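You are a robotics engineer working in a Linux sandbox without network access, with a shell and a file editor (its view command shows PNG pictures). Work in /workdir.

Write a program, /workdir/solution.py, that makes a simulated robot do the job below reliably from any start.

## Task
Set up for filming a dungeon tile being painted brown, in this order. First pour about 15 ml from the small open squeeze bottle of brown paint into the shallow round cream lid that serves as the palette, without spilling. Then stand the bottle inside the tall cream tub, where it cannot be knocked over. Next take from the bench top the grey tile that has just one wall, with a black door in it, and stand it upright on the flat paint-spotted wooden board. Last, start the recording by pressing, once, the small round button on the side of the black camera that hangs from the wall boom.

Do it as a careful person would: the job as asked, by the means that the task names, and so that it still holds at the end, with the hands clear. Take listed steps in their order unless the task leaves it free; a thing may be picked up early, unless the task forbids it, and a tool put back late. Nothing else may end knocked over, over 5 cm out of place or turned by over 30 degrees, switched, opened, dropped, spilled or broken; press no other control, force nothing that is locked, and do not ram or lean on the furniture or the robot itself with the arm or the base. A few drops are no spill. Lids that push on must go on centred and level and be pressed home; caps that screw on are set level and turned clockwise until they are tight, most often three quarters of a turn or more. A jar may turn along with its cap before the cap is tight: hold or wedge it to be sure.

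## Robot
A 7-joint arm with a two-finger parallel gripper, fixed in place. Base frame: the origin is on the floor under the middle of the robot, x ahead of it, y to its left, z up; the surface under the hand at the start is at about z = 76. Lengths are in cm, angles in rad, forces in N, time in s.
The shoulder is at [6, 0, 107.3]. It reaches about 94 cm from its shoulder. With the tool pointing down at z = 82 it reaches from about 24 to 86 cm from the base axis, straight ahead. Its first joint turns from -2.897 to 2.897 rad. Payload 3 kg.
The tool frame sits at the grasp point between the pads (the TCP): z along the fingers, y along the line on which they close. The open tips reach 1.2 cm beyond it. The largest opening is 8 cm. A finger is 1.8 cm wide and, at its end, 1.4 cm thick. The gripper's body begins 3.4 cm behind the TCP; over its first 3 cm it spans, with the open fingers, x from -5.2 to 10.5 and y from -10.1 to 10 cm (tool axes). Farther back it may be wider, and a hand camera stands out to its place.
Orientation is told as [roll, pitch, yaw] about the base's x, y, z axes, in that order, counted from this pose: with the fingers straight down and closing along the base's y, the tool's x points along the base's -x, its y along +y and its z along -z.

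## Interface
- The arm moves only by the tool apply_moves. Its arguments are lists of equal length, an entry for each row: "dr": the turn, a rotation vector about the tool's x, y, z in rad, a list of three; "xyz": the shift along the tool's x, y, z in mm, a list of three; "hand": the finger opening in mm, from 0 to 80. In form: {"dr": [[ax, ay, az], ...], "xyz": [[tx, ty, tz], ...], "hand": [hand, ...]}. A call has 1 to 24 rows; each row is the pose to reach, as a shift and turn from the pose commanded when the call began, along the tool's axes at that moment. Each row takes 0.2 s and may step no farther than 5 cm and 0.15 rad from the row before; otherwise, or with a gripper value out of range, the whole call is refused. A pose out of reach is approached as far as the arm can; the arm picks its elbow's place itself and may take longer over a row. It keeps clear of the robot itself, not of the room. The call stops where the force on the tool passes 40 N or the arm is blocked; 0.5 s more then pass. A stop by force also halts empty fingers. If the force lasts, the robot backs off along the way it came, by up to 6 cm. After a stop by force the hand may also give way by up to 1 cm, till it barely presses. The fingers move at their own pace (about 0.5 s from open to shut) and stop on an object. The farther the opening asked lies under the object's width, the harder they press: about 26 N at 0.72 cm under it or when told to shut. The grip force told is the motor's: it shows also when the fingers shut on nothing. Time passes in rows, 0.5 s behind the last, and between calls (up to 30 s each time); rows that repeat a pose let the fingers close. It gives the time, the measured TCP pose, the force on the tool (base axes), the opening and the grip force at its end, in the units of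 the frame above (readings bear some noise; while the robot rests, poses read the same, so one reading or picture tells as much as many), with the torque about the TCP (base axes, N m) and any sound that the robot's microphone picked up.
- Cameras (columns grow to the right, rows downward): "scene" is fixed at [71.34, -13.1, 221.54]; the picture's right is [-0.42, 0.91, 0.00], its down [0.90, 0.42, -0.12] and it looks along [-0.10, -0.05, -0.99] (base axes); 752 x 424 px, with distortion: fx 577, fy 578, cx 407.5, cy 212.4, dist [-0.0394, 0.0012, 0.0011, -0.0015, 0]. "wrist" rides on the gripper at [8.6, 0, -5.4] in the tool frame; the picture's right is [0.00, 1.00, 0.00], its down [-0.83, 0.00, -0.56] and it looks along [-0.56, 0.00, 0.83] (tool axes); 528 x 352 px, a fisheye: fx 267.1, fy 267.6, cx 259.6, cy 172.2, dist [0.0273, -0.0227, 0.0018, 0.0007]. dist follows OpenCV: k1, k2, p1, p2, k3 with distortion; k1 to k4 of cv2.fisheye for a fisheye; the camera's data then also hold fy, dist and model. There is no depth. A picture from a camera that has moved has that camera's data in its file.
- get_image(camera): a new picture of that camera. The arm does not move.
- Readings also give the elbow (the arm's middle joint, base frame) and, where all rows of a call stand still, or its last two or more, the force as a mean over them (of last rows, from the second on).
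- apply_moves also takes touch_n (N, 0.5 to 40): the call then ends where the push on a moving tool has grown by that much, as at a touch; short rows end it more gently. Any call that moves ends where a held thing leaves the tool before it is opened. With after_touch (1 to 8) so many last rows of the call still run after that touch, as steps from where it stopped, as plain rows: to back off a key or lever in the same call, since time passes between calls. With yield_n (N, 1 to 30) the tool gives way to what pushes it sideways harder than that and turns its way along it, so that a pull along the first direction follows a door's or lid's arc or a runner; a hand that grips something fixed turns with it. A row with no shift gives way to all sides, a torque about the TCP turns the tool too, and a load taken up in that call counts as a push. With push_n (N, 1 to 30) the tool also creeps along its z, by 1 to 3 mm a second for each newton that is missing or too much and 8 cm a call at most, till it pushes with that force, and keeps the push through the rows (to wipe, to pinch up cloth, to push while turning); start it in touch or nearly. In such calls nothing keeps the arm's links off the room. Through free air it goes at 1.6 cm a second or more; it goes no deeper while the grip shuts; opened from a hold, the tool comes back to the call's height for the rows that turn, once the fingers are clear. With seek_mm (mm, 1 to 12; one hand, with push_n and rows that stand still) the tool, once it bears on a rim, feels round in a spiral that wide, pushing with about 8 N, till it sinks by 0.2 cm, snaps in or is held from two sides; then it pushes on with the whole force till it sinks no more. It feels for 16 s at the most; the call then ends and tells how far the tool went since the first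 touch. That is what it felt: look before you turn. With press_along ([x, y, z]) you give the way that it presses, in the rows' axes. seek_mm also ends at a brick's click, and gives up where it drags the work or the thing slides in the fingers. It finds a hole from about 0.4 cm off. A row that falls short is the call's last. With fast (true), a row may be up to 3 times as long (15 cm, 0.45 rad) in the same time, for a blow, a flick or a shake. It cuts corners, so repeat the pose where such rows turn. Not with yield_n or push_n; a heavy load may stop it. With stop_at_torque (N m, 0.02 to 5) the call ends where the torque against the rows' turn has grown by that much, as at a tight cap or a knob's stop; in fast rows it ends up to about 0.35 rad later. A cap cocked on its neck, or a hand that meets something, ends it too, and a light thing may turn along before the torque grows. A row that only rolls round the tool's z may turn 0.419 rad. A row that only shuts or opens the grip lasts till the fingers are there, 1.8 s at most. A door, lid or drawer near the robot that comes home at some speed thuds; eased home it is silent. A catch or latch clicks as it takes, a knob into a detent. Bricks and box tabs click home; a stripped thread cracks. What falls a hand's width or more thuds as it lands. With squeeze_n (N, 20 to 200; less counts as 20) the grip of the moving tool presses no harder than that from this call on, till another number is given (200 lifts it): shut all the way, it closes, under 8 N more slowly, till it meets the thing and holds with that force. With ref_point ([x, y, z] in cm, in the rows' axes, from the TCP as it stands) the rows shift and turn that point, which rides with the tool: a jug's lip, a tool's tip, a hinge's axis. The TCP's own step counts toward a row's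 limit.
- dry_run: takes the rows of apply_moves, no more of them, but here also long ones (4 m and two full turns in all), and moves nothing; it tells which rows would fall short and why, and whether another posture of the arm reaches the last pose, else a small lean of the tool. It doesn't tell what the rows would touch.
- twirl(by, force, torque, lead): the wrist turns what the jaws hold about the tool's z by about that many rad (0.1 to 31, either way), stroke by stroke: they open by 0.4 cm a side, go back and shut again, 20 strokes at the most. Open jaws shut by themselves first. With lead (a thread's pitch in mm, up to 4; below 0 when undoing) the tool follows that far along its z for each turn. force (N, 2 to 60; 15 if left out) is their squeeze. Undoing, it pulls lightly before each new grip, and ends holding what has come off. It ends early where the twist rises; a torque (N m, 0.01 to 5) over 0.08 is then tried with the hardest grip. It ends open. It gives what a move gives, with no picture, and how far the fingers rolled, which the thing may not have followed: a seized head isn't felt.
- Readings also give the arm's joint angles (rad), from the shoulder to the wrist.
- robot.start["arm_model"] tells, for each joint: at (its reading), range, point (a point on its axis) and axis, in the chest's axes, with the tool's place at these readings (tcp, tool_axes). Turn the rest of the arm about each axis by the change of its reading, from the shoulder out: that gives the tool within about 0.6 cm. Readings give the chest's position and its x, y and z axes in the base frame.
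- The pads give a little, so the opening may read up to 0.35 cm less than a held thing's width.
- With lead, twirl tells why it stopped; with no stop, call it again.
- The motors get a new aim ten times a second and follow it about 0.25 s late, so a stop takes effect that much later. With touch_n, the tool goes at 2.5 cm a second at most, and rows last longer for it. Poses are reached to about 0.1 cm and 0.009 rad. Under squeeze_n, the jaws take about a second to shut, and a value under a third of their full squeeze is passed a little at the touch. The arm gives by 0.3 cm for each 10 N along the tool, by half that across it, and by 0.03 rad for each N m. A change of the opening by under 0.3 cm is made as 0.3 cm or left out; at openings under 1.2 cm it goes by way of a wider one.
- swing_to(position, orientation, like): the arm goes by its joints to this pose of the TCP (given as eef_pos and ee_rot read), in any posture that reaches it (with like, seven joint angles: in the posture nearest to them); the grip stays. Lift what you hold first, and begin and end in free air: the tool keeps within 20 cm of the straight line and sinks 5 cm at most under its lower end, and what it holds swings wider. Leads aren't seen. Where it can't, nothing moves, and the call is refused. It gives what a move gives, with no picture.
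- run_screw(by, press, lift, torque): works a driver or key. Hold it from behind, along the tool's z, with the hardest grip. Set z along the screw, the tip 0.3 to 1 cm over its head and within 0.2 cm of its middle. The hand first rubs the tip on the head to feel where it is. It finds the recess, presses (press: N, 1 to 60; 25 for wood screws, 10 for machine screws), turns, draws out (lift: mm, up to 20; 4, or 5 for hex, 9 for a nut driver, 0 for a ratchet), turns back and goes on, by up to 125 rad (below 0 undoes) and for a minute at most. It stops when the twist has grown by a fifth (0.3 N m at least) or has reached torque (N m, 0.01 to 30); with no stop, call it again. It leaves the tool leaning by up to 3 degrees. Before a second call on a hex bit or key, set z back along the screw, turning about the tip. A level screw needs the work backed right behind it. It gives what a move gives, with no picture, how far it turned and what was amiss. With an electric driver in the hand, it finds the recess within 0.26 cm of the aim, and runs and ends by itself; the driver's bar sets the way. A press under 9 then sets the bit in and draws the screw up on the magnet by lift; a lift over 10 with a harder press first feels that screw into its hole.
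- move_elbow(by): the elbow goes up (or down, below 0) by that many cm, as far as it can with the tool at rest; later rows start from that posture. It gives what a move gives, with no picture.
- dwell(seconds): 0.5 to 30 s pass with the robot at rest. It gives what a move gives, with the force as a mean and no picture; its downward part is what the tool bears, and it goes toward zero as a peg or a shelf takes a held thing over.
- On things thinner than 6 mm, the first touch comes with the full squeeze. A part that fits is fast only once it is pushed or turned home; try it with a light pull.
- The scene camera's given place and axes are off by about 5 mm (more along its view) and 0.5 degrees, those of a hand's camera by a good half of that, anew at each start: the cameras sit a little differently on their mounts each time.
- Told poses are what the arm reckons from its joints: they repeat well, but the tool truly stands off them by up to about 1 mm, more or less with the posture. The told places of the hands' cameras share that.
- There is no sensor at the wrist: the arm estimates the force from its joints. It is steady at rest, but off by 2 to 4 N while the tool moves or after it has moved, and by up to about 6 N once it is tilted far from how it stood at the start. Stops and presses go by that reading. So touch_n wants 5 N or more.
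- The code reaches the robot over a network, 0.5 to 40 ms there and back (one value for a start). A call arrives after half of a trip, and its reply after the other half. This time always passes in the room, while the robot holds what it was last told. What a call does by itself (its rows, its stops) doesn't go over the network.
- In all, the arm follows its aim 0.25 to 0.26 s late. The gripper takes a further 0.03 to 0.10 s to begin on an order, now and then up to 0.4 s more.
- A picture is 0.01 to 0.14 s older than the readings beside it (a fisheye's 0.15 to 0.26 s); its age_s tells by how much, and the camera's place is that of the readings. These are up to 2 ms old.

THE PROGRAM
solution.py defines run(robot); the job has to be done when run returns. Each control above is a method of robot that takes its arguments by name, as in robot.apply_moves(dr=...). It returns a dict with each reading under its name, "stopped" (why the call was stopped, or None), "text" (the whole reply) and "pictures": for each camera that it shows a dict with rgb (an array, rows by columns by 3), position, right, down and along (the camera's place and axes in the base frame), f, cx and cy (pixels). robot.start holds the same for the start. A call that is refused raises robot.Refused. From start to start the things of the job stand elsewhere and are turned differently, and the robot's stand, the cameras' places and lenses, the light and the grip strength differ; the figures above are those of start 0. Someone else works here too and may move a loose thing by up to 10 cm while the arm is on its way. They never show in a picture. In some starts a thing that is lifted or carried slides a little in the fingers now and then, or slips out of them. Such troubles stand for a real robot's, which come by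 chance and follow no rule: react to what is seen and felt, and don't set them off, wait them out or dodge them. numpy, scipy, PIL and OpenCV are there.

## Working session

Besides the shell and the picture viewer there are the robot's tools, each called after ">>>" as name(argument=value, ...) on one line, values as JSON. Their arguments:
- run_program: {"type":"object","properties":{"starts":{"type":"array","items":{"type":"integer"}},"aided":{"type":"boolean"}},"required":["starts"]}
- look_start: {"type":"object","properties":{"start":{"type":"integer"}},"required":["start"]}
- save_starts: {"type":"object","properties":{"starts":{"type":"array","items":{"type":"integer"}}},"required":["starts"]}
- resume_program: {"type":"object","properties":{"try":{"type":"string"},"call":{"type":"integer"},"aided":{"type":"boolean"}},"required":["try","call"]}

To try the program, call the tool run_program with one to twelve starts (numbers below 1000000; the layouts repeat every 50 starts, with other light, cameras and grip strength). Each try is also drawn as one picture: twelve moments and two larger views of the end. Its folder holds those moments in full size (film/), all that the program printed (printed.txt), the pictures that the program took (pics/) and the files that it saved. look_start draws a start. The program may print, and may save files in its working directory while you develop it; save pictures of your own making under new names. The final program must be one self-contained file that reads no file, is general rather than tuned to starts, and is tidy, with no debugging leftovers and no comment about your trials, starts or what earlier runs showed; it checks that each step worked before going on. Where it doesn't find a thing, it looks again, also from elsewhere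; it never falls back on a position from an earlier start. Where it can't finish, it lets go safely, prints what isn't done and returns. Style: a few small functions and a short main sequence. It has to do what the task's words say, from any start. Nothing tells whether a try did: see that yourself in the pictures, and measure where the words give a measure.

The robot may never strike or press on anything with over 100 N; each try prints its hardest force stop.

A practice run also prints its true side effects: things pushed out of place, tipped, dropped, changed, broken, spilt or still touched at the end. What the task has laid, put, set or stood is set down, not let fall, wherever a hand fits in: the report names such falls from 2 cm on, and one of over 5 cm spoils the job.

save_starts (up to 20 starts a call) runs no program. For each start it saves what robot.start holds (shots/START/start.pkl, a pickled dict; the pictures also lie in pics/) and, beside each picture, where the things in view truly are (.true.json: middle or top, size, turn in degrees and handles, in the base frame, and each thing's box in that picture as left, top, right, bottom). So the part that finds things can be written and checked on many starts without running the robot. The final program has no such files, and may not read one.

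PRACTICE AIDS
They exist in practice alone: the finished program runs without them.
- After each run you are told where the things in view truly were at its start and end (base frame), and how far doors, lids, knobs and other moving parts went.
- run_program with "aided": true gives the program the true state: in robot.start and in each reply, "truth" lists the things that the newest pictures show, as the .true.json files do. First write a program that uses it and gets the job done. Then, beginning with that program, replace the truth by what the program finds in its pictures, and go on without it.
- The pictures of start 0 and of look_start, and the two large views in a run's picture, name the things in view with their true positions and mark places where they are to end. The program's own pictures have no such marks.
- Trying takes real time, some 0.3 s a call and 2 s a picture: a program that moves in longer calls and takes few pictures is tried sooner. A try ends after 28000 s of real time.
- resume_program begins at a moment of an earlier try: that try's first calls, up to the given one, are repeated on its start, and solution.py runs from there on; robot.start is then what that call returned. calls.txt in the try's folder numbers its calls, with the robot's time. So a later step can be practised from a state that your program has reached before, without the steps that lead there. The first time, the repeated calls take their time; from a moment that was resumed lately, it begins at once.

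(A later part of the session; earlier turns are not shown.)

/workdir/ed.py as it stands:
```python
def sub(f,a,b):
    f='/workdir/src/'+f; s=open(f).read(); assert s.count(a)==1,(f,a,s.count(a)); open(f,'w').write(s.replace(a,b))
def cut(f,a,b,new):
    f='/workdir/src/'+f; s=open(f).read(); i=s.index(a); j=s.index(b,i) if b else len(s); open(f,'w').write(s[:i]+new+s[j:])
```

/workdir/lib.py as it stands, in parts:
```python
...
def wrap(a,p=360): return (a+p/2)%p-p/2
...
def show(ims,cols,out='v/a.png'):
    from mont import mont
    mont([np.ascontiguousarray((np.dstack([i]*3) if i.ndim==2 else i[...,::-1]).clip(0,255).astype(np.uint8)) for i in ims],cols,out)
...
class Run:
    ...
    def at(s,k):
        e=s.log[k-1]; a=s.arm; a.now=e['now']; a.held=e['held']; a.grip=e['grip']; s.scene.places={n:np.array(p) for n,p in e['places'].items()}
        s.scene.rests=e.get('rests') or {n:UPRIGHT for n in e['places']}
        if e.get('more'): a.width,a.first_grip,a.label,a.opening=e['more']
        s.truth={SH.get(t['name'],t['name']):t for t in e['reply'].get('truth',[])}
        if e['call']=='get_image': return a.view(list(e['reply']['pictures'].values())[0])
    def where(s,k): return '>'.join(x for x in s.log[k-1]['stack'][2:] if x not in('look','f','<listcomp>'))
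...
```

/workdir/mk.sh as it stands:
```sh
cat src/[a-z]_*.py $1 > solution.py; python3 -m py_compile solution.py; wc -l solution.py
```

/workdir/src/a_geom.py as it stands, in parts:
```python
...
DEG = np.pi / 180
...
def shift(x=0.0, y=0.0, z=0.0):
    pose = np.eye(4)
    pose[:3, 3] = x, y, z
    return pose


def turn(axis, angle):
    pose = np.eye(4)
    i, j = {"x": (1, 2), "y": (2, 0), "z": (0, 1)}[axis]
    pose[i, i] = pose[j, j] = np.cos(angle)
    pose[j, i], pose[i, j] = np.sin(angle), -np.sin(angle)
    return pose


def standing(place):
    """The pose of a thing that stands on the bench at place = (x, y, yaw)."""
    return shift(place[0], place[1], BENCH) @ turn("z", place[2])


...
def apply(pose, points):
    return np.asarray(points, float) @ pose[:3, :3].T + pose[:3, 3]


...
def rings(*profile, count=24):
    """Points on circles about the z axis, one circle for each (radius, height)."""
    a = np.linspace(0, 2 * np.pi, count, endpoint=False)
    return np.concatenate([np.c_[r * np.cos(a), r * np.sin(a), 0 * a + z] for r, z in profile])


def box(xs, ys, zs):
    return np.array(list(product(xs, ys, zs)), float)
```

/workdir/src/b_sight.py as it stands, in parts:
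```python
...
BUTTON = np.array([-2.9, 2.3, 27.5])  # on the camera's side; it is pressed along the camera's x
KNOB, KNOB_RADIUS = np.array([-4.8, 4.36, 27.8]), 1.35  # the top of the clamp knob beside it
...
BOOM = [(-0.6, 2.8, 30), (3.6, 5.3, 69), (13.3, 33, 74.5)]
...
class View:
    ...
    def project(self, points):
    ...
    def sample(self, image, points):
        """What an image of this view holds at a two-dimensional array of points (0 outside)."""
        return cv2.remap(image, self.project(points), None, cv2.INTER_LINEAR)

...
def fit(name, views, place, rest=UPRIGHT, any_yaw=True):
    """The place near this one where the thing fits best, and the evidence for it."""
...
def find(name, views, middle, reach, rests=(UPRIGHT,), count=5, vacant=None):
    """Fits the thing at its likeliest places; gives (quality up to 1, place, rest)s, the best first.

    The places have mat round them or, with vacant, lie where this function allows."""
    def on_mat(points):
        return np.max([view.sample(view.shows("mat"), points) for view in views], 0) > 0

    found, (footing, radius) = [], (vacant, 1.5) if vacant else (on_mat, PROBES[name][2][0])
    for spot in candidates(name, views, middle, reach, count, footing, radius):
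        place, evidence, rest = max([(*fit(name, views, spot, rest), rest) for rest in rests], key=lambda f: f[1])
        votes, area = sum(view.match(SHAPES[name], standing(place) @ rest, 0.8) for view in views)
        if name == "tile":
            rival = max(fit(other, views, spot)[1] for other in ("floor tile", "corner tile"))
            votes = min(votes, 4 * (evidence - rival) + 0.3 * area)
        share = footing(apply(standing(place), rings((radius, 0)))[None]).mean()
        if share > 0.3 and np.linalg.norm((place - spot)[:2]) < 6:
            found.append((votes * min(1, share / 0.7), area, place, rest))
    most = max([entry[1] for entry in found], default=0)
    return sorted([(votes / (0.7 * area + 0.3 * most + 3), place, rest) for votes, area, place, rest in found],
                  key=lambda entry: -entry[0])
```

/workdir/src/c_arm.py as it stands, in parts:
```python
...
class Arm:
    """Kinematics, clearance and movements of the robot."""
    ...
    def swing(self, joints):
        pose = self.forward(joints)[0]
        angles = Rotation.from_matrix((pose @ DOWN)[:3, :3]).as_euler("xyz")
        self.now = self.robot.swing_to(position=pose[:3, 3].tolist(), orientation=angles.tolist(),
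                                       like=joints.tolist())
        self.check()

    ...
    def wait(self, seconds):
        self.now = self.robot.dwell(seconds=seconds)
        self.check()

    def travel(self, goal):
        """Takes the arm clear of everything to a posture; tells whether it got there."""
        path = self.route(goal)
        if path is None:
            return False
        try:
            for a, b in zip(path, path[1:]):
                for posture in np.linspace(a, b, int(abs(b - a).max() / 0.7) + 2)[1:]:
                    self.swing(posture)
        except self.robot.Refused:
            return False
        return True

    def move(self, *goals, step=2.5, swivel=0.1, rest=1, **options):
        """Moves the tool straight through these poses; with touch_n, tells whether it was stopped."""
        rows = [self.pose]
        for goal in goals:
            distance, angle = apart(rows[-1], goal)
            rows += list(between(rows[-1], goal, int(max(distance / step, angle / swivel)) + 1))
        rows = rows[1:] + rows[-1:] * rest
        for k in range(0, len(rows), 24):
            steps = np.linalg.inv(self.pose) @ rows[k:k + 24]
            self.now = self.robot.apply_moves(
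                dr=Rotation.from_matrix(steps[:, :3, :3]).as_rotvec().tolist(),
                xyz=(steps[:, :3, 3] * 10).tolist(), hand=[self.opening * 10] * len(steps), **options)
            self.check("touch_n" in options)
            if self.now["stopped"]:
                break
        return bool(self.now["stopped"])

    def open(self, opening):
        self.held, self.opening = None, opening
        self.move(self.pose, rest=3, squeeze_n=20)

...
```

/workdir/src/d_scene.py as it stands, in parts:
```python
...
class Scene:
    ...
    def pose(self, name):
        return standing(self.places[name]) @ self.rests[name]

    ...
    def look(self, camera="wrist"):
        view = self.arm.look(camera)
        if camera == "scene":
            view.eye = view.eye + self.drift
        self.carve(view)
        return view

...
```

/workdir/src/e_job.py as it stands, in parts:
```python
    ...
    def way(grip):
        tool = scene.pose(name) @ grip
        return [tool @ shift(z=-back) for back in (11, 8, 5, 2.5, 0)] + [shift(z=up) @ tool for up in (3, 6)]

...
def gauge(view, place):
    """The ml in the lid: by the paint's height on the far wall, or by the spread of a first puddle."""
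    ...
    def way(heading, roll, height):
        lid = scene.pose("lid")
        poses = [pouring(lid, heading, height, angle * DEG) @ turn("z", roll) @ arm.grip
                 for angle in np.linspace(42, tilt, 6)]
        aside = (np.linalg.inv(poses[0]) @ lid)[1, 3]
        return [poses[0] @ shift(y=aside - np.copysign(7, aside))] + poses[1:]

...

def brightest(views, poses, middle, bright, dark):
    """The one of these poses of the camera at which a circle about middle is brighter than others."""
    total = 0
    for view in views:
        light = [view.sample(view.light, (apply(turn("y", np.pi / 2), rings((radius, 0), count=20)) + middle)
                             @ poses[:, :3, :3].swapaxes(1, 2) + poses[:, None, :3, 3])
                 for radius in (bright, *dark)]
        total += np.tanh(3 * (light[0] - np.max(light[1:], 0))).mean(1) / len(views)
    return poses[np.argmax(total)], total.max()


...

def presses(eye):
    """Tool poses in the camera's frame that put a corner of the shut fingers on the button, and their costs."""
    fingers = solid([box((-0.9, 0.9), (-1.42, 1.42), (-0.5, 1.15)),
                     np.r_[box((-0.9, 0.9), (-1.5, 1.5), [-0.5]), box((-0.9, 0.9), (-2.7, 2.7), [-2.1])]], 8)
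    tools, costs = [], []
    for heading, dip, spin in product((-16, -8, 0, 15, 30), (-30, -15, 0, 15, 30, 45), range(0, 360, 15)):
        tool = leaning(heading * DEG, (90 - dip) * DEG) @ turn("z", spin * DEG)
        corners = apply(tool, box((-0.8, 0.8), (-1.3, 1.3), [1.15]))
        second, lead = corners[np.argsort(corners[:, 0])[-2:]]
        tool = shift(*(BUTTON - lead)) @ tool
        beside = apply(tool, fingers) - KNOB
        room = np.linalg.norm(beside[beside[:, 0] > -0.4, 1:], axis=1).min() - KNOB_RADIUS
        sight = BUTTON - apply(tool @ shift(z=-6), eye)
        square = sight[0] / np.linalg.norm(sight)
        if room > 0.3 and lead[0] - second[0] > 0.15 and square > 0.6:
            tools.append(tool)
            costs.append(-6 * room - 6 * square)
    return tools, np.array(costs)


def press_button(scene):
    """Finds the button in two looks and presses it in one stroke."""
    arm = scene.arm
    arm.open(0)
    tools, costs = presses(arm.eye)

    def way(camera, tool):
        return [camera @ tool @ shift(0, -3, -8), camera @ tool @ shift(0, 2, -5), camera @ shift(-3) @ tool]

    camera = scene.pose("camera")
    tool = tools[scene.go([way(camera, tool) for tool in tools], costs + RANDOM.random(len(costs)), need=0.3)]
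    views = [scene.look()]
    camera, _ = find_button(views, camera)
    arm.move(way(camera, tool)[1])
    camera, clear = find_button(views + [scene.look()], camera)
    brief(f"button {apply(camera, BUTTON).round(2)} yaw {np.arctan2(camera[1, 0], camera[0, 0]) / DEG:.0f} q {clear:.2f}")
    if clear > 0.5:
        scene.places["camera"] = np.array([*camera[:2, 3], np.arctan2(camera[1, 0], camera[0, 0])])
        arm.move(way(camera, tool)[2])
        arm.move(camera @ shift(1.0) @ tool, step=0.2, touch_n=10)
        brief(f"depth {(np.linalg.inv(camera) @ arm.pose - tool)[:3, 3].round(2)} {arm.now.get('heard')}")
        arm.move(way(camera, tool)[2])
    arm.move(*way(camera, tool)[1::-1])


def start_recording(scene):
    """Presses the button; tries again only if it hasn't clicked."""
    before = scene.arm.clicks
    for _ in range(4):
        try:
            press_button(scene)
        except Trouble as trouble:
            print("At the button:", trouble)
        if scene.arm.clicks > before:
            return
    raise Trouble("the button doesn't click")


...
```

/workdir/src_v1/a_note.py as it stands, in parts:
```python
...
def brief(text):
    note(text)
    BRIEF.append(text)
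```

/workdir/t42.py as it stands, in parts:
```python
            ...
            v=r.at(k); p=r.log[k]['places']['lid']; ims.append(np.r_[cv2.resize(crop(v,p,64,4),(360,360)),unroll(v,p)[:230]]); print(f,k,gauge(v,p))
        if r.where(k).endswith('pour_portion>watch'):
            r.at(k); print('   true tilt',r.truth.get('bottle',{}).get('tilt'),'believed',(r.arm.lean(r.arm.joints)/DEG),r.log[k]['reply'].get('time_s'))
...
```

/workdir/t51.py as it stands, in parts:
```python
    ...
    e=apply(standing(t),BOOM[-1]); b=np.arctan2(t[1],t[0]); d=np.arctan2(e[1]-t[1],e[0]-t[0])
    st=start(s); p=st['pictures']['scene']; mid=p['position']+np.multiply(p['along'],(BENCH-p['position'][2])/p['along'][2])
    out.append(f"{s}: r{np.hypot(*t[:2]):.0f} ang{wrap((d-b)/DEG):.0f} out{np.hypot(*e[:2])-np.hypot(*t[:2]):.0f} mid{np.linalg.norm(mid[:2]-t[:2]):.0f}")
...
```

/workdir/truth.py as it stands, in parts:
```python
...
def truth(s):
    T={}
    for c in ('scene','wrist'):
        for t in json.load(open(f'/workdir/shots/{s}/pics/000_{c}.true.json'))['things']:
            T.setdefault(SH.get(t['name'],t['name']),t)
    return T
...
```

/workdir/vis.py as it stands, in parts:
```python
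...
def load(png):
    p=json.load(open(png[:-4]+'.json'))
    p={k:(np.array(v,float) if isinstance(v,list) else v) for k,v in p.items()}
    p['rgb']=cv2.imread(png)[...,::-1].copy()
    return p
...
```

View /workdir/v/a.png

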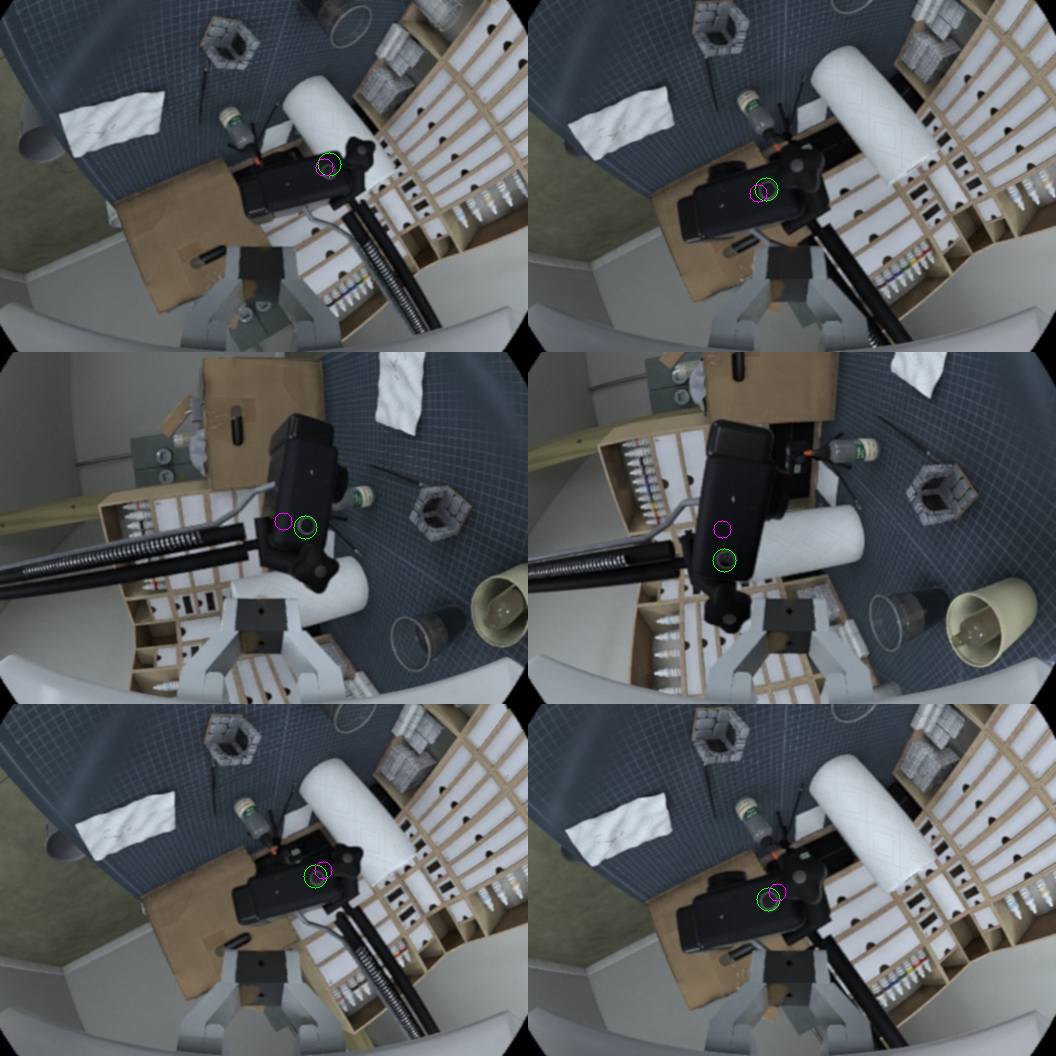

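```bash
cd /workdir && export OMP_NUM_THREADS=1 OPENBLAS_NUM_THREADS=1; cat ed.py; cat > e1.py <<'E'
from ed import *
sub('b_sight.py','''        share = footing(apply''','''        if name == "camera" and np.hypot(*apply(standing(place), BOOM[-1])[:2]) < np.hypot(*place[:2]) + 15:
            continue  # the boom comes from the wall across the bench
        share = footing(apply''')
cut('e_job.py','def brightest','def presses','''def brightest(views, poses, middle, bright, dark, costs=0.0):
    """The one of these poses of the camera at which a circle about middle is brighter than others."""
    total = 0
    for view in views:
        light = [view.sample(view.light, (apply(turn("y", np.pi / 2), rings((radius, 0), count=20)) + middle)
                             @ poses[:, :3, :3].swapaxes(1, 2) + poses[:, None, :3, 3])
                 for radius in (bright, *dark)]
        total += np.tanh(3 * (light[0] - np.max(light[1:], 0))).mean(1) / len(views)
    return poses[np.argmax(total - costs)], total[np.argmax(total - costs)]


def find_button(views, camera):
    """The camera's pose near this one by the button's bright ring and the knob's cap, and how clear the ring is."""
    for reach, count, pull in ((2.5, 41, 0.03), (0.15, 7, 0)):
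        line = np.linspace(-reach, reach, count)
        steps = box(line, line, line[abs(line) < 0.3])
        camera, ring = brightest(views, np.array([camera @ shift(*step) for step in steps]), BUTTON,
                                 0.47, (0.2, 0.8), pull * (steps ** 2).sum(1))
    angles = np.arange(-15, 16) * DEG
    poses = np.array([camera @ shift(*BUTTON) @ turn("z", angle) @ shift(*-BUTTON) for angle in angles])
    camera, cap = brightest(views, poses, KNOB, 0.15, (0.5,), 3 * angles ** 2)
    note("ring", round(ring, 2), "cap", round(cap, 2))
    return camera, ring


''')
cut('e_job.py','    views = [scene.look()]\n    camera, _ = find_button','def start_recording','''    views = [scene.look()]
    arm.move(way(find_button(views, camera)[0], tool)[1], touch_n=12)
    views.append(scene.look())
    camera, clear = find_button(views, camera)
    brief(f"button {apply(camera, BUTTON).round(2)} yaw {np.arctan2(camera[1, 0], camera[0, 0]) / DEG:.0f} q {clear:.2f}")
    back = [arm.pose, way(camera, tool)[0]]
    if clear < 0.72:
        scene.places["camera"] = fit("camera", views + [scene.look("scene")], scene.places["camera"], any_yaw=False)[0]
    elif not arm.move(way(camera, tool)[2], touch_n=12):
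        scene.places["camera"] = np.array([*camera[:2, 3], np.arctan2(camera[1, 0], camera[0, 0])])
        arm.move(camera @ shift(1.0) @ tool, step=0.2, touch_n=10)
        brief(f"depth {(np.linalg.inv(camera) @ arm.pose - tool)[:3, 3].round(2)} {arm.now.get('heard')}")
        arm.move(way(camera, tool)[2])
    arm.move(*back)


''')
E
python e1.py; cat > t53.py <<'E'
from lib import *
note=lambda *a:None
for f in sorted(glob.glob('runs/03[2-9]_*')):
    if not os.path.exists(f+'/log.pkl'): continue
    r=Run(f[5:]); ks=[k for k in r.pics if 'press_button' in r.where(k)][:2]
    if len(ks)<2: continue
    a=r.at(ks[0]); cam=r.scene.pose('camera'); b=r.at(ks[1]); t=r.truth.get('key')
    if t is None: continue
    y=np.arctan2(t['axis'][1],t['axis'][0]); o=[]
    t0=time.time()
    for c,q in ((cam,0),find_button([a],cam),find_button([a,b],cam)):
        o.append(f"{(c[:3,:3].T@(apply(c,BUTTON)-t['centre'])).round(2)} {wrap((np.arctan2(c[1,0],c[0,0])-y)/DEG,180):.0f} q{q:.2f}")
    p=fit('camera',[a,b],r.scene.places['camera']+(1.5,-1.5,0.1),any_yaw=False)[0]; c=standing(p)
    o.append(f"{(c[:3,:3].T@(apply(c,BUTTON)-t['centre'])).round(1)} {wrap((np.arctan2(c[1,0],c[0,0])-y)/DEG,180):.0f}")
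    print(f[5:],' | '.join(o),round(time.time()-t0,1))
E
python t53.py
```

```text
def sub(f,a,b):
    f='/workdir/src/'+f; s=open(f).read(); assert s.count(a)==1,(f,a,s.count(a)); open(f,'w').write(s.replace(a,b))
def cut(f,a,b,new):
    f='/workdir/src/'+f; s=open(f).read(); i=s.index(a); j=s.index(b,i) if b else len(s); open(f,'w').write(s[:i]+new+s[j:])
ring 0.87 cap 0.95
ring 0.88 cap 0.97
032_start4 [-0.48 -0.63  0.  ] 8 q0.00 | [-0.02  0.17 -0.17] 3 q0.87 | [-0.02  0.17 -0.17] 1 q0.88 | [0.4 0.4 0. ] 1 0.6
ring 0.92 cap 0.84
ring 0.89 cap 0.98
032_start5 [-0.28  0.02  0.  ] -1 q0.00 | [ 0.68  0.36 -0.05] -4 q0.92 | [0.22 0.15 0.12] -2 q0.89 | [2.  0.4 0. ] 5 0.5
ring 0.94 cap 0.95
ring 0.92 cap 0.99
032_start6 [0.83 1.02 0.  ] -1 q0.00 | [ 0.66  0.36 -0.3 ] -5 q0.94 | [-0.19  0.02 -0.08] -1 q0.92 | [0.6 0.3 0. ] -0 0.5
ring 0.93 cap 0.97
ring 0.95 cap 0.95
032_start7 [-0.79 -0.18  0.  ] -1 q0.00 | [-0.14  0.04  0.08] -2 q0.93 | [0.14 0.19 0.  ] -1 q0.95 | [1.8 0.6 0. ] 5 0.6
ring 0.93 cap 0.98
ring 0.88 cap 0.96
033_start1 [-0.55 -0.27  0.  ] -4 q0.00 | [ 0.12 -0.34  0.08] -4 q0.93 | [ 0.35 -0.17  0.  ] -4 q0.88 | [-0.2 -0.3  0. ] -1 0.7
ring 0.96 cap 0.97
ring 0.94 cap 0.98
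033_start10 [-0.02 -0.63  0.  ] 4 q0.00 | [-0.05  0.17 -0.25] 2 q0.96 | [-0.27  0.06 -0.17] 1 q0.94 | [0.1 0.2 0. ] 3 0.7
ring 0.93 cap 0.99
ring 0.92 cap 0.99
033_start12 [0.52 0.26 0.  ] -4 q0.00 | [ 0.39  0.02 -0.25] -5 q0.93 | [-0.21 -0.19 -0.08] -4 q0.92 | [1.  0.1 0. ] -1 0.6
ring 0.95 cap 0.98
ring 0.95 cap 0.99
033_start9 [-0.03  0.03  0.  ] -0 q0.00 | [ 0.23  0.21 -0.17] -2 q0.95 | [-0.21  0.03 -0.08] -0 q0.95 | [0.5 0.4 0. ] -0 0.7
ring 0.93 cap 0.88
ring 0.93 cap 0.99
035_start13 [0.64 0.57 0.  ] -5 q0.00 | [ 0.66  0.4  -0.2 ] -5 q0.93 | [-0.19 -0.    0.12] -5 q0.93 | [3.8 1.2 0. ] 5 1.2
ring 0.95 cap 0.98
ring 0.94 cap 0.99
035_start17 [-0.09 -0.31  0.  ] -1 q0.00 | [-0.27 -0.06  0.12] -1 q0.95 | [-0.17 -0.06  0.08] -2 q0.94 | [0.7 0.1 0. ] 1 0.9
ring 0.93 cap 0.99
ring 0.86 cap 0.99
035_start18 [-0.97  0.32  0.  ] -3 q0.00 | [ 0.06  0.12 -0.17] -3 q0.93 | [-0.32 -0.   -0.05] -3 q0.86 | [0.5 0.2 0. ] -0 0.8
ring 0.96 cap 0.98
ring 0.97 cap 0.99
035_start19 [ 0.21 -0.07  0.  ] -2 q0.00 | [ 0.14  0.06 -0.12] -2 q0.96 | [ 0.04  0.01 -0.08] -2 q0.97 | [1.6 0.4 0. ] 4 0.8
ring 0.95 cap 0.87
ring 0.95 cap 0.98
035_start2 [0.25 0.33 0.  ] -1 q0.00 | [ 0.51  0.28 -0.3 ] -3 q0.95 | [-0.3 -0.1  0. ] -2 q0.95 | [6.4 0.3 0. ] 16 0.9
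ring 0.95 cap 0.97
ring 0.96 cap 0.98
035_start8 [-0.19  0.51  0.  ] -3 q0.00 | [ 0.36 -0.12 -0.05] -3 q0.95 | [ 0.16 -0.22  0.05] -3 q0.96 | [ 1. -0.  0.] 3 0.9
ring 0.89 cap 0.99
ring 0.88 cap 0.99
039_start18 [-1.11  0.25  0.  ] -4 q0.00 | [-0.39 -0.08  0.12] -4 q0.89 | [-0.11 -0.    0.  ] -4 q0.88 | [0.8 0.5 0. ] -4 0.8
ring 0.97 cap 0.98
ring 0.97 cap 0.99
039_start20 [-0.5  -0.54  0.  ] -1 q0.00 | [0.02 0.06 0.08] -1 q0.97 | [-0.18 -0.04  0.12] -1 q0.97 | [2.2 0.6 0. ] 4 0.9
ring 0.95 cap 0.97
ring 0.85 cap 0.98
039_start21 [0.46 1.17 0.  ] -0 q0.00 | [0.62 0.32 0.  ] -2 q0.95 | [-0.12  0.12  0.12] -0 q0.85 | [1.7 0.7 0. ] -3 0.7
ring 0.95 cap 0.98
ring 0.93 cap 0.98
039_start23 [0.78 0.24 0.  ] -4 q0.00 | [ 0.06  0.17 -0.3 ] -5 q0.95 | [-0.12  0.06 -0.25] -4 q0.93 | [0.5 0.3 0. ] -1 0.7
ring 0.94 cap 0.91
ring 0.91 cap 0.99
039_start25 [-0.38  0.4   0.  ] -3 q0.00 | [ 0.71  0.21 -0.17] -4 q0.94 | [-0.06 -0.1   0.12] -3 q0.91 | [0.6 0.2 0. ] -0 0.6
ring 0.91 cap 0.98
ring 0.41 cap 0.51
039_start26 [-0.23 -0.48  0.  ] -2 q0.00 | [ 0.5  -0.17  0.25] -3 q0.91 | [-0.79  0.12  0.3 ] -4 q0.41 | [1.9 0.7 0. ] -8 0.7
ring 0.94 cap 0.97
ring 0.96 cap 0.98
039_start27 [-0.24 -0.18  0.  ] -0 q0.00 | [ 0.16 -0.07 -0.17] -1 q0.94 | [ 0.16 -0.07 -0.17] -1 q0.96 | [ 2.2 -0.7  0. ] 15 1.3
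```

```bash
cd /workdir && export OMP_NUM_THREADS=1 OPENBLAS_NUM_THREADS=1; cat > t54.py <<'E'
from lib import *
r=Run('039_start26'); ims=[]
for k in (91,93,111,113):
    v=r.at(k); t=r.truth['key']; u=v.project(t['centre']); im=cv2.getRectSubPix(v.camera['rgb'],(70,70),(float(u[0]),float(u[1])))
    im=cv2.resize((im*3.0).clip(0,255),None,fx=5,fy=5,interpolation=cv2.INTER_CUBIC); cv2.circle(im,(175,175),3,(0,255,0),-1); ims.append(im)
    c=shift(*t['centre'])@turn('z',-0.45)@shift(*-BUTTON); c2,q=find_button([v],c); print(k,q,v.camera['age_s'],(c[:3,:3].T@(apply(c2,BUTTON)-t['centre'])).round(2), r.log[k-2]['call'], r.log[k-2]['now']['eef_pos'],r.log[k-1]['reply'].get('eef_pos'),v.eye.round(2),apply(r.arm.pose,r.arm.eye).round(2))
print(r.arm.misplaced)
show(ims,4)
E
python t54.py; sed -n 86,96p runs/039_start26/calls.txt
```

```text
ring 0.91 cap 0.98
91 0.9131338 0.2 [ 0.48 -0.2   0.25] swing_to [70.23, 3.99, 107.34] None [ 61.38   9.97 107.03] [ 61.38  10.03 106.92]
ring 0.97 cap 0.99
93 0.965834 0.197 [ 0.07 -0.    0.  ] apply_moves [76.36, 8.37, 107.99] None [ 68.7   15.76 107.6 ] [ 68.68  15.83 107.51]
ring 0.87 cap 0.99
111 0.87190884 0.218 [0.   0.   0.12] swing_to [70.28, 6.55, 107.4] None [ 62.49  13.82 107.01] [ 62.48  13.9  106.94]
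ring 0.96 cap 0.99
113 0.9554839 0.194 [-0.03 -0.    0.08] apply_moves [76.47, 8.38, 107.65] None [ 68.65  15.64 107.27] [ 68.67  15.72 107.17]
[ 0.35625  0.04375 -0.3625 ]
86 180.1 s apply_moves
87 180.1 s get_image
88 180.5 s get_image
89 184.0 s apply_moves
90 186.3 s swing_to
91 186.3 s get_image
92 188.3 s apply_moves
93 188.3 s get_image
94 190.1 s apply_moves
95 191.1 s apply_moves
96 192.0 s apply_moves
```

View /workdir/v/a.png

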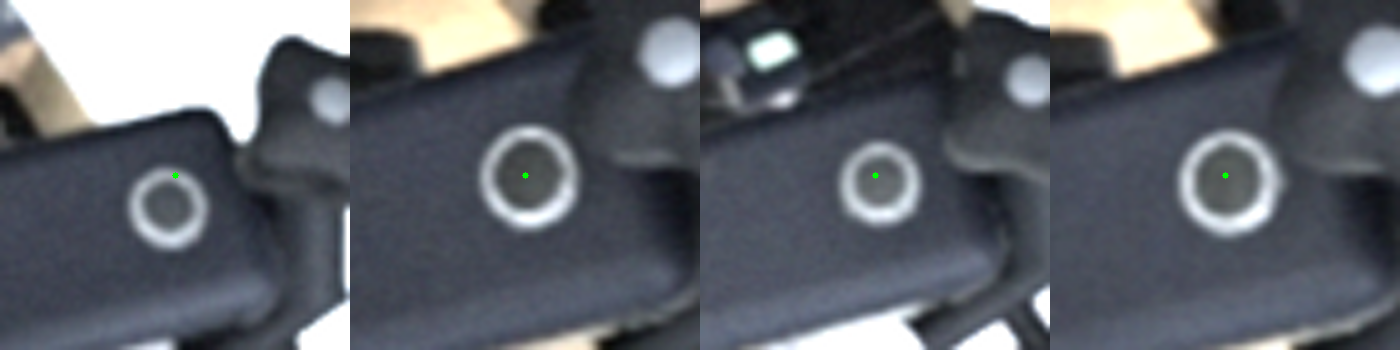

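```bash
cd /workdir && export OMP_NUM_THREADS=1 OPENBLAS_NUM_THREADS=1; cat > t55.py <<'E'
from lib import *
for f in sorted(glob.glob('runs/03[59]_*')):
    r=Run(f[5:]); o=[]
    for k,e in enumerate(r.log):
        if e['call']=='swing_to' and r.log[k+1]['call']!='swing_to':
            d=np.linalg.norm(np.subtract(e['now']['eef_pos'],e['args']['position'])); a=(Rotation.from_euler('xyz',e['now']['ee_rot'])*Rotation.from_euler('xyz',e['args']['orientation']).inv()).magnitude()/DEG
            o.append(f'{d:.2f}/{a:.1f}')
    print(f[5:],*o)
E
python t55.py
```

```text
Traceback (most recent call last):
  File "/workdir/t55.py", line 5, in <module>
    if e['call']=='swing_to' and r.log[k+1]['call']!='swing_to':
                                 ~~~~~^^^^^
IndexError: list index out of range
```

```bash
cd /workdir && export OMP_NUM_THREADS=1 OPENBLAS_NUM_THREADS=1; sed -i 's/enumerate(r.log):/enumerate(r.log[:-1]):/' t55.py; python t55.py
```

```text
035_start13 0.05/0.1 0.08/0.2 0.07/0.3 0.06/0.3 0.05/0.2 0.02/0.1 0.08/0.4 0.08/0.2 0.04/0.2 0.06/0.2
035_start17 0.08/0.1 0.05/0.3 0.08/0.2 0.03/0.1 0.09/0.3 0.02/0.4 0.08/0.2 0.04/0.2 0.06/0.4 0.11/0.1 0.05/0.3
035_start18 0.07/0.3 0.09/0.2 0.07/0.2 0.02/0.1 0.04/0.4 0.09/0.2 0.10/0.2 0.03/0.2 0.05/0.3 0.05/0.2 0.09/0.3 0.05/0.3 0.08/0.0 0.03/0.0 0.06/0.3 0.07/0.3 0.13/0.2 0.02/0.3
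035_start19 0.04/0.2 0.07/0.2 0.03/0.2 0.04/0.2 0.13/0.3 0.03/0.1 0.04/0.3 0.06/0.2 0.12/0.4 0.04/0.2 0.05/0.3
035_start2 0.04/0.2 0.06/0.2 0.07/0.2 0.02/0.1 0.06/0.2 0.09/0.2 0.05/0.3 0.05/0.1 0.08/0.2 0.04/0.3
035_start8 0.07/0.1 0.04/0.4 0.05/0.3 0.05/0.3 0.03/0.3 0.05/0.2 0.06/0.3 0.04/0.2 0.08/0.3 0.11/0.1 0.06/0.2 0.10/0.2 0.10/0.2 0.06/0.2 0.04/0.2
039_start18 0.06/0.3 0.04/0.2 0.04/0.3 0.07/0.2 0.06/0.2 0.02/0.3 0.08/0.3 0.08/0.1 0.07/0.3 0.08/0.2 0.05/0.3
039_start20 0.08/0.3 0.02/0.1 0.07/0.2 0.04/0.2 0.05/0.3 0.06/0.2 0.03/0.3 0.06/0.2 0.04/0.3 0.05/0.2 0.03/0.1 0.05/0.1 0.04/0.3
039_start21 0.09/0.2 0.05/0.2 0.06/0.3 0.08/0.2 0.08/0.1 0.03/0.3 0.07/0.2 0.05/0.5 0.03/0.2
039_start22 0.02/0.3 0.03/0.2 0.03/0.5 7.60/16.1 8.07/13.0 15.96/25.8
039_start23 0.05/0.3 0.07/0.2 0.02/0.3 0.06/0.2 0.08/0.1 0.05/0.1 0.07/0.3 0.04/0.2 0.07/0.2 0.02/0.1 0.08/0.1
039_start25 0.08/0.3 0.03/0.2 0.03/0.3 0.07/0.2 0.11/0.2 0.05/0.2 0.07/0.3 0.07/0.1 0.06/0.2 0.05/0.2 0.05/0.2
039_start26 0.03/0.3 0.04/0.2 0.07/0.3 0.09/0.1 0.12/0.2 0.05/0.4 0.05/0.3 0.05/0.2 0.06/0.2 0.13/0.2 0.06/0.3 0.03/0.2
039_start27 0.02/0.3 0.05/0.3 0.07/0.3 0.06/0.2 0.04/0.2 0.07/0.2 0.04/0.2 0.04/0.2 0.08/0.2 0.08/0.3 0.07/0.2 0.08/0.3
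```

```bash
cd /workdir && cat > ex13.py <<'E'

def run(robot):
    arm=Arm(robot) if 'arm_model' in robot.start and False else None
    def pic(): return robot.get_image(camera='wrist')['pictures']['wrist']['rgb'].astype(np.float32).mean(2)
    def off(a,b):
        f=cv2.calcOpticalFlowFarneback(a.astype(np.uint8),b.astype(np.uint8),None,0.5,3,21,3,5,1.1,0)[40:200,100:430]
        return np.percentile(np.linalg.norm(f,axis=2),[50,90]).round(2)
    a=pic(); robot.dwell(seconds=0.5); b=pic(); robot.dwell(seconds=1); c=pic()
    print('right after',off(a,c),'after 0.5 s',off(b,c))
    for fast in (0,1,3):
        robot.apply_moves(dr=[[0,0,0]]*(3+fast),xyz=[[0,0,-15],[0,0,-30],[0,0,-45]]+[[0,0,-45]]*fast,hand=[0]*(3+fast))
        a=pic(); robot.dwell(seconds=1); c=pic(); print('move, rest rows',fast,off(a,c))
        robot.apply_moves(dr=[[0,0,0]]*3,xyz=[[0,0,15],[0,0,30],[0,0,45]],hand=[0]*3)
E
sh mk.sh ex13.py
```

```text
1274 solution.py
```

>>> resume_program(try="039_start26", call=90, aided=true)

```text
start 26: the program ran to its end; ended at 201 s after 20 calls; force stops 0; side effects: none; picture: runs/040_start26/film.png
truly, at the start (base frame, cm): earth stone paint bottle middle [67.3, 44.0, 81.1], turned -67.0 degrees; palette lid middle [59.7, 7.5, 76.9], turned -171.0 degrees; cream mixing tub middle [82.2, 19.1, 80.0], turned -138.0 degrees; single doorway tile middle [67.8, 18.2, 78.9], turned -54.0 degrees; drying board middle [44.3, 20.7, 76.3], turned 43.0 degrees; overhead camera middle [80.3, 4.0, 102.7], turned to -35.0 degrees (shut -35.0, open 35.0)
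truly, at the end (base frame, cm): earth stone paint bottle middle [82.0, 19.1, 81.5], turned -174.0 degrees; palette lid middle [59.7, 7.5, 76.9], turned -171.0 degrees; cream mixing tub middle [82.2, 19.1, 80.0], turned -138.0 degrees; single doorway tile middle [44.7, 20.5, 79.5], turned -14.0 degrees; drying board middle [44.3, 20.7, 76.3], turned 43.0 degrees; overhead camera record key middle [79.5, 7.2, 103.5], slid to -0.0 (shut 0.0, open 0.2); overhead camera middle [80.3, 4.0, 102.7], turned to -35.0 degrees (shut -35.0, open 35.0); corner doorway tile middle [88.9, 5.2, 78.9], turned -155.0 degrees; used paper towel middle [83.9, -16.6, 76.4], its own corners [[87.6, -7.2, 76.9], [74.0, -17.1, 76.0], [80.2, -26.0, 76.4], [93.6, -16.1, 76.3]], 100% lying open; fine paint brush middle [95.3, -5.1, 76.3], turned 131.0 degrees; rinse water cup middle [95.9, 20.1, 81.0], turned -45.0 degrees; castle grey paint bottle cap middle [105.4, -7.0, 87.5], turned -105.0 degrees; earth stone paint bottle cap middle [70.7, 35.4, 77.9], turned -45.0 degrees
truly, parts that move: overhead camera turns from -35 (shut) to 35 (open) degrees: -35 at the start, -35 to -35 on the way, -35 at the end; overhead camera record key slides from 0 (shut) to 2 (open) mm: -0 at the start, -0 to -0 on the way, -0 at the end
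right after [4.77 5.91] after 0.5 s [0.06 0.15]
move, rest rows 0 [1.31 1.47]
move, rest rows 1 [0.27 0.42]
move, rest rows 3 [0.08 0.16]
```

```bash
cd /workdir && export OMP_NUM_THREADS=1 OPENBLAS_NUM_THREADS=1; cat > e2.py <<'E'
from ed import *
cut('c_arm.py','        try:\n            for a, b in zip(path','    def move(','''        try:
            for a, b in zip(path, path[1:]):
                for posture in np.linspace(a, b, int(abs(b - a).max() / 0.7) + 2)[1:]:
                    self.swing(posture)
        except self.robot.Refused:
            return False
        self.wait(0.5)  # pictures lag behind the readings
        return True

''')
sub('c_arm.py','swivel=0.1, rest=1,','swivel=0.1, rest=2,')
E
python e2.py; cat > t56.py <<'E'
from lib import *
ims=[]
for f in sys.argv[1:]:
    r=Run(f); ks=[k for k in r.pics if r.where(k).endswith('pour_portion>watch')]
    k=ks[-1]; v=r.at(k); im=v.camera['rgb']; p=r.scene.places['lid']
    u=v.project([*p[:2],77.5]); c=cv2.getRectSubPix(im,(130,130),(float(u[0]),float(u[1]))); c=cv2.resize(c,None,fx=2.5,fy=2.5,interpolation=cv2.INTER_CUBIC)
    cv2.putText(c,f[-7:],(5,14),0,0.5,(255,255,0)); ims.append(c)
show(ims,4)
E
python t56.py 035_start{2,8,13,17,18,19} 039_start{18,20,21,23,25,26,27} 033_start{1,10,12}
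```

```text
Traceback (most recent call last):
  File "/workdir/t56.py", line 5, in <module>
    k=ks[-1]; v=r.at(k); im=v.camera['rgb']; p=r.scene.places['lid']
      ~~^^^^
IndexError: list index out of range
```

View /workdir/v/a.png

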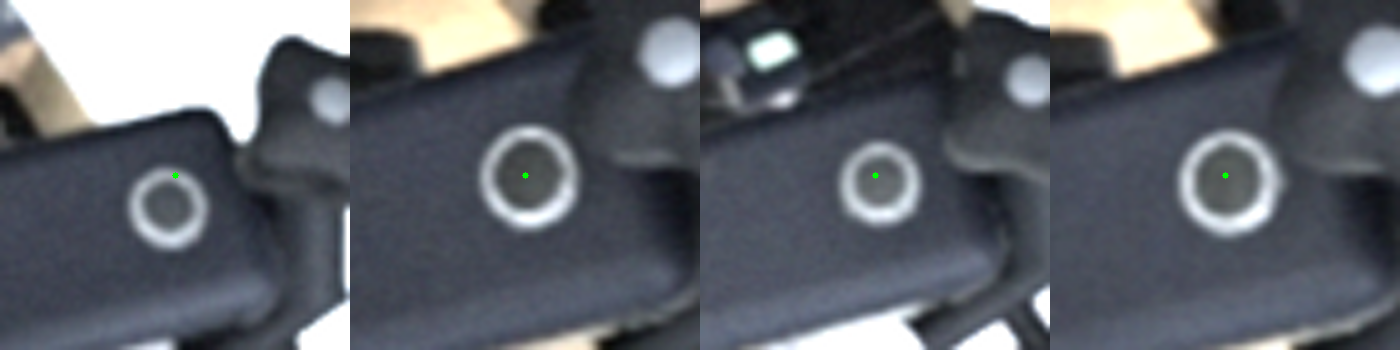

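```bash
cd /workdir && export OMP_NUM_THREADS=1 OPENBLAS_NUM_THREADS=1; python t56.py 035_start{2,8,13,17,18,19} 039_start{18,20,21,23,25,26}
```

```text
(no output)
```

View /workdir/v/a.png

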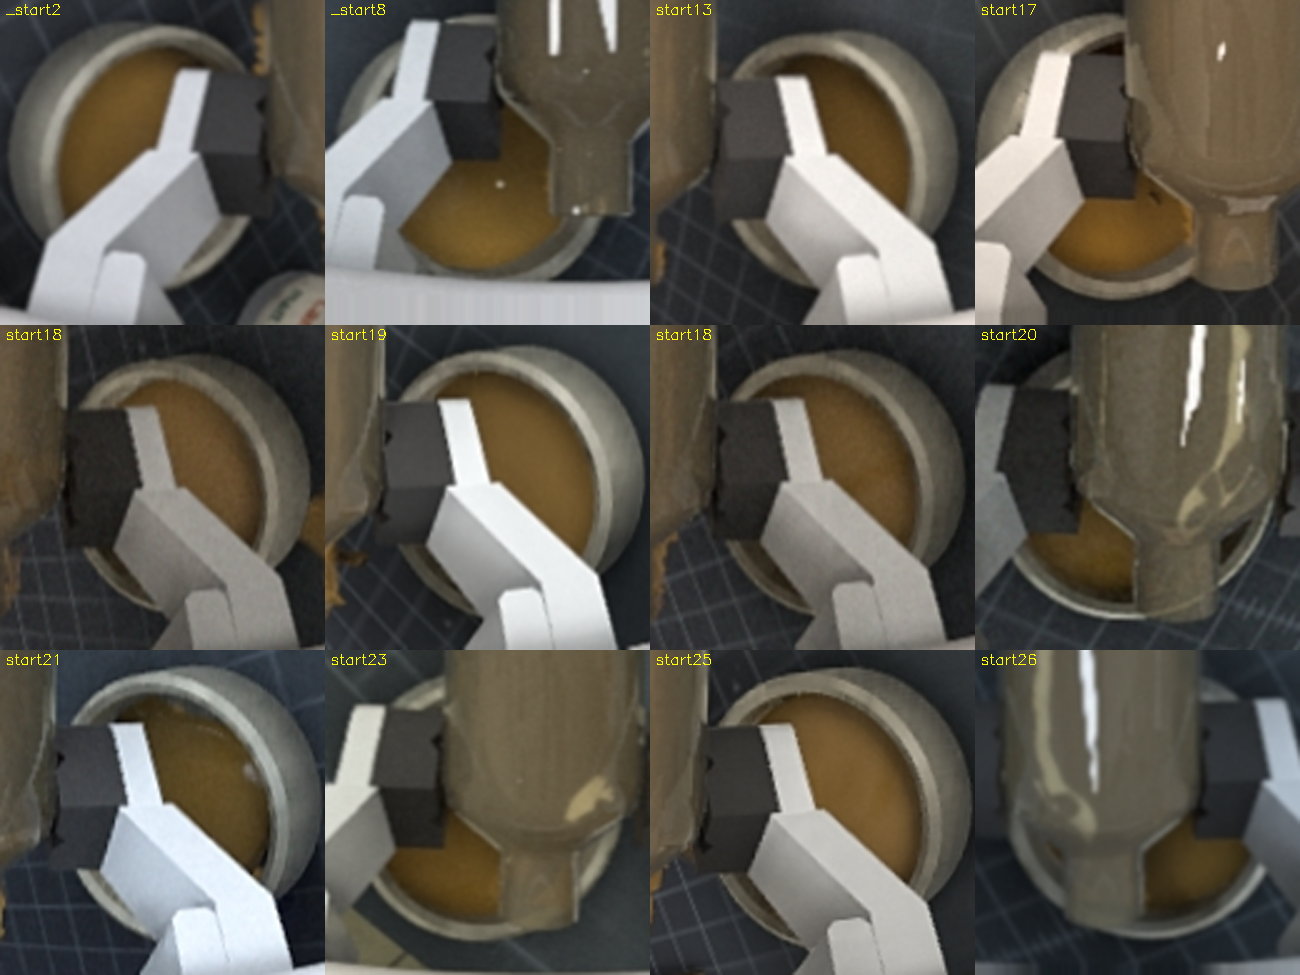

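```bash
cd /workdir && export OMP_NUM_THREADS=1 OPENBLAS_NUM_THREADS=1; cat > t57.py <<'E'
from lib import *
import re
for f in sorted(g for a in sys.argv[1:] for g in glob.glob(f'runs/{a}*')):
    r=Run(f[5:]); N=open(f+'/notes.txt').read()
    ml=re.findall(r'^ml ([\d.]+)',N,re.M); opt=re.findall(r'^pour option (.*)',N,re.M)
    ks=[k for k in r.pics if r.where(k).endswith('pour_portion>watch')]
    print(f[5:])
    for i in range(0,len(ks)-2,3):
        o=[]
        for k in ks[i+1:i+3]:
            r.at(k); P=r.arm.pose@np.linalg.inv(r.arm.grip); t=r.truth.get('bottle',{})
            o.append(f"est {np.degrees(np.arccos(P[2,2])):.1f} true {t.get('tilt')}")
        sw=Rotation.from_matrix((np.linalg.inv(r.arm.first_grip)@r.arm.grip)[:3,:3]).as_rotvec()[1]/DEG
        print('   ',*o,f'swing {sw:.1f}','ml',ml[i//3] if i//3<len(ml) else None,opt[i//3] if i//3<len(opt) else None)
E
python t57.py 035 039; python - <<'E'
import json
print([t for t in json.load(open('/workdir/shots/1/pics/000_scene.true.json'))['things'] if 'stone paint bottle' in t['name'] or 'palette' in t['name']])
E
```

```text
035_start13
    est 85.8 true 85 est 86.0 true 85 swing -0.3 ml 9.5 [ 1.05 -0.9   6.5 ]
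    est 88.0 true 87 est 87.9 true 87 swing -0.3 ml 14.0 [ 1.05 -0.9   6.5 ]
035_start17
    est 85.9 true 84 est 86.1 true 84 swing -1.1 ml 7.0 [4.97 0.6  4.4 ]
    est 88.8 true 87 est 89.2 true 87 swing -0.8 ml 10.2 [4.97 0.6  4.4 ]
    est 90.9 true 89 est 90.8 true 89 swing -0.5 ml 18.8 [4.97 0.6  4.4 ]
035_start18
    est 84.2 true 85 est 76.7 true 77 swing -0.3 ml 9.5 [ 1.83 -0.9   4.4 ]
    est 86.0 true 85 est 86.1 true 85 swing -0.3 ml 13.6 [ 1.83 -0.9   4.4 ]
    est 87.8 true 87 est 87.9 true 87 swing -0.1 ml None [ 1.83 -0.9   6.5 ]
035_start19
    est 86.1 true 87 est 86.0 true 87 swing 0.3 ml 11.4 [ 1.05 -0.9   6.5 ]
    est 87.3 true 87 est 87.4 true 87 swing -0.3 ml 12.5 [0.26 0.6  8.5 ]
    est 88.2 true 89 est 88.2 true 89 swing 0.6 ml 18.2 [ 1.31 -0.9   6.5 ]
035_start2
    est 86.0 true 86 est 86.1 true 86 swing -2.3 ml 9.3 [4.97 0.9  8.5 ]
    est 87.9 true 88 est 87.9 true 88 swing -1.7 ml 15.3 [4.97 0.9  6.5 ]
035_start8
    est 86.1 true 85 est 85.9 true 85 swing 19.8 ml 7.0 [4.71 0.3  4.4 ]
    est 88.6 true 88 est 88.5 true 88 swing 19.9 ml 14.7 [4.45 0.6  4.4 ]
039_start18
    est 85.9 true 86 est 86.0 true 86 swing -0.3 ml 10.1 [ 1.83 -0.9   6.5 ]
    est 87.3 true 87 est 87.1 true 87 swing 0.1 ml 11.2 [ 1.83 -0.9   6.5 ]
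    est 88.5 true 88 est 88.4 true 88 swing -0.3 ml 17.3 [ 1.83 -0.9   6.5 ]
039_start20
    est 86.1 true 86 est 86.0 true 85 swing -1.4 ml 7.0 [2.09 0.3  4.4 ]
    est 88.2 true 88 est 88.2 true 88 swing -1.1 ml 12.2 [2.09 0.3  4.4 ]
    est 88.6 true 88 est 88.5 true 88 swing -0.8 ml 14.0 [2.09 0.3  4.4 ]
039_start21
    est 85.8 true 85 est 85.7 true 85 swing -0.6 ml 15.0 [ 6.02 -0.9   6.5 ]
039_start22
039_start23
    est 86.0 true 85 est 85.9 true 85 swing -1.0 ml 8.1 [4.71 0.3  4.4 ]
    est 87.8 true 87 est 87.8 true 87 swing -1.0 ml 9.2 [4.71 0.3  4.4 ]
    est 89.6 true 89 est 89.7 true 89 swing -1.0 ml 15.7 [4.71 0.3  4.4 ]
039_start25
    est 85.8 true 85 est 85.7 true 85 swing -0.7 ml 7.0 [ 2.62 -0.9   6.5 ]
    est 88.0 true 87 est 88.1 true 87 swing -0.8 ml 10.5 [ 2.62 -0.9   6.5 ]
    est 89.3 true 88 est 89.2 true 88 swing -0.7 ml 16.2 [ 2.62 -0.9   6.5 ]
039_start26
    est 85.8 true 86 est 85.9 true 86 swing 0.0 ml 8.7 [ 1.83 -0.3   4.4 ]
    est 88.0 true 89 est 88.0 true 89 swing 0.1 ml 14.1 [ 1.83 -0.3   4.4 ]
039_start27
    est 85.9 true 89 est 85.7 true 89 swing 11.6 ml 2.8 [ 3.14 -0.6   4.4 ]
    est 87.8 true 91 est 88.0 true 91 swing 16.5 ml 18.2 [3.93 0.3  8.5 ]
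[{'name': 'earth stone paint bottle', 'centre': [10.1, 69.7, 81.1], 'size': [3.2, 3.2, 10.1], 'yaw': 148.0, 'tilt': 0, 'foot_top_z': [76.0, 86.1], 'box': [448, 254, 464, 276]}, {'name': 'palette lid', 'centre': [39.1, 77.2, 76.9], 'size': [5.8, 5.8, 1.8], 'yaw': 34.0, 'tilt': 0, 'foot_top_z': [76.0, 77.7], 'box': [319, 292, 345, 318]}]
```

```bash
cd /workdir && export OMP_NUM_THREADS=1 OPENBLAS_NUM_THREADS=1; cat ex11.py; cat > t58.py <<'E'
from lib import *
note=lambda *a:None
ims=[]
for f in sys.argv[1:]:
    r=Run(f); ks=[k for k in r.pics if r.where(k).endswith('inspect') and 'pour' in r.where(k)]
    for k in (ks+[ks[-1]]*3)[:3]:
        v=r.at(k); p=r.log[k]['places']['lid']; im=v.camera['rgb']
        u=v.project([*p[:2],77.2]); c=cv2.getRectSubPix(im,(130,100),(float(u[0]),float(u[1]))); c=cv2.resize((c*1.4).clip(0,255),None,fx=3,fy=3,interpolation=cv2.INTER_CUBIC)
        d=np.r_[p[:2],77]-v.eye
        cv2.putText(c,f'{f[-7:]} {k} {gauge(v,p):.1f} dip{np.degrees(np.arcsin(-d[2]/np.linalg.norm(d))):.0f}',(5,14),0,0.5,(255,255,0)); ims.append(c)
show(ims,3)
E
python t58.py 039_start18 039_start23 035_start17 039_start25
```

```text
import pickle,glob
def run(robot):
    t=robot.start['time_s']; p=robot.start.get('eef_pos')
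    C=[(abs(e['now']['time_s']-t)+np.abs(np.subtract(e['now']['eef_pos'],p)).sum(),f,k+1) for f in open('/workdir/which.txt').read().split() for k,e in enumerate(pickle.load(open('/workdir/runs/'+f+'/log.pkl','rb'))[1]) if e['call']=='get_image']
    _,folder,call=min(C); print(min(C))
    arm,scene=restore(robot,folder,int(call))
    lid=scene.places['lid']
    def way(x,y,h): return [pouring(standing([x,y,0]),h,9,t*DEG)@arm.grip for t in (45,70,95,110,125)]
    options=[(lid[0]+d*np.cos(a),lid[1]+d*np.sin(a),h) for d in (14,22) for a in HEADINGS[::3] for h in HEADINGS[::2]]
    ok=lambda x,y: scene.heights[int(x)+115-4:int(x)+115+5,int(y)+115-4:int(y)+115+5].max()<2 and np.hypot(x,y)>45 and all(np.hypot(x-p[0],y-p[1])>THINGS.get(n,0)+6 for n,p in scene.places.items() if n!='camera')
    options=[o for o in options if ok(*o[:2])]
    o=options[scene.go([way(*o) for o in options])]
    arm.move(*way(*o))
    for _ in range(3): robot.dwell(seconds=25)
  covered 1.0 rim 2.81 level 0.78
  covered 1.0 rim 2.85 level 0.84
  covered 1.0 rim 2.8 level 1.14
  covered 1.0 rim 2.77 level 0.69
  covered 1.0 rim 2.77 level 0.74
  covered 1.0 rim 2.76 level 1.07
  covered 1.0 rim 2.75 level 0.63
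  covered 1.0 rim 2.78 level 0.79
  covered 1.0 rim 2.75 level 1.22
  covered 1.0 rim 2.82 level 0.6
  covered 1.0 rim 2.81 level 0.8
  covered 1.0 rim 2.77 level 1.09
```

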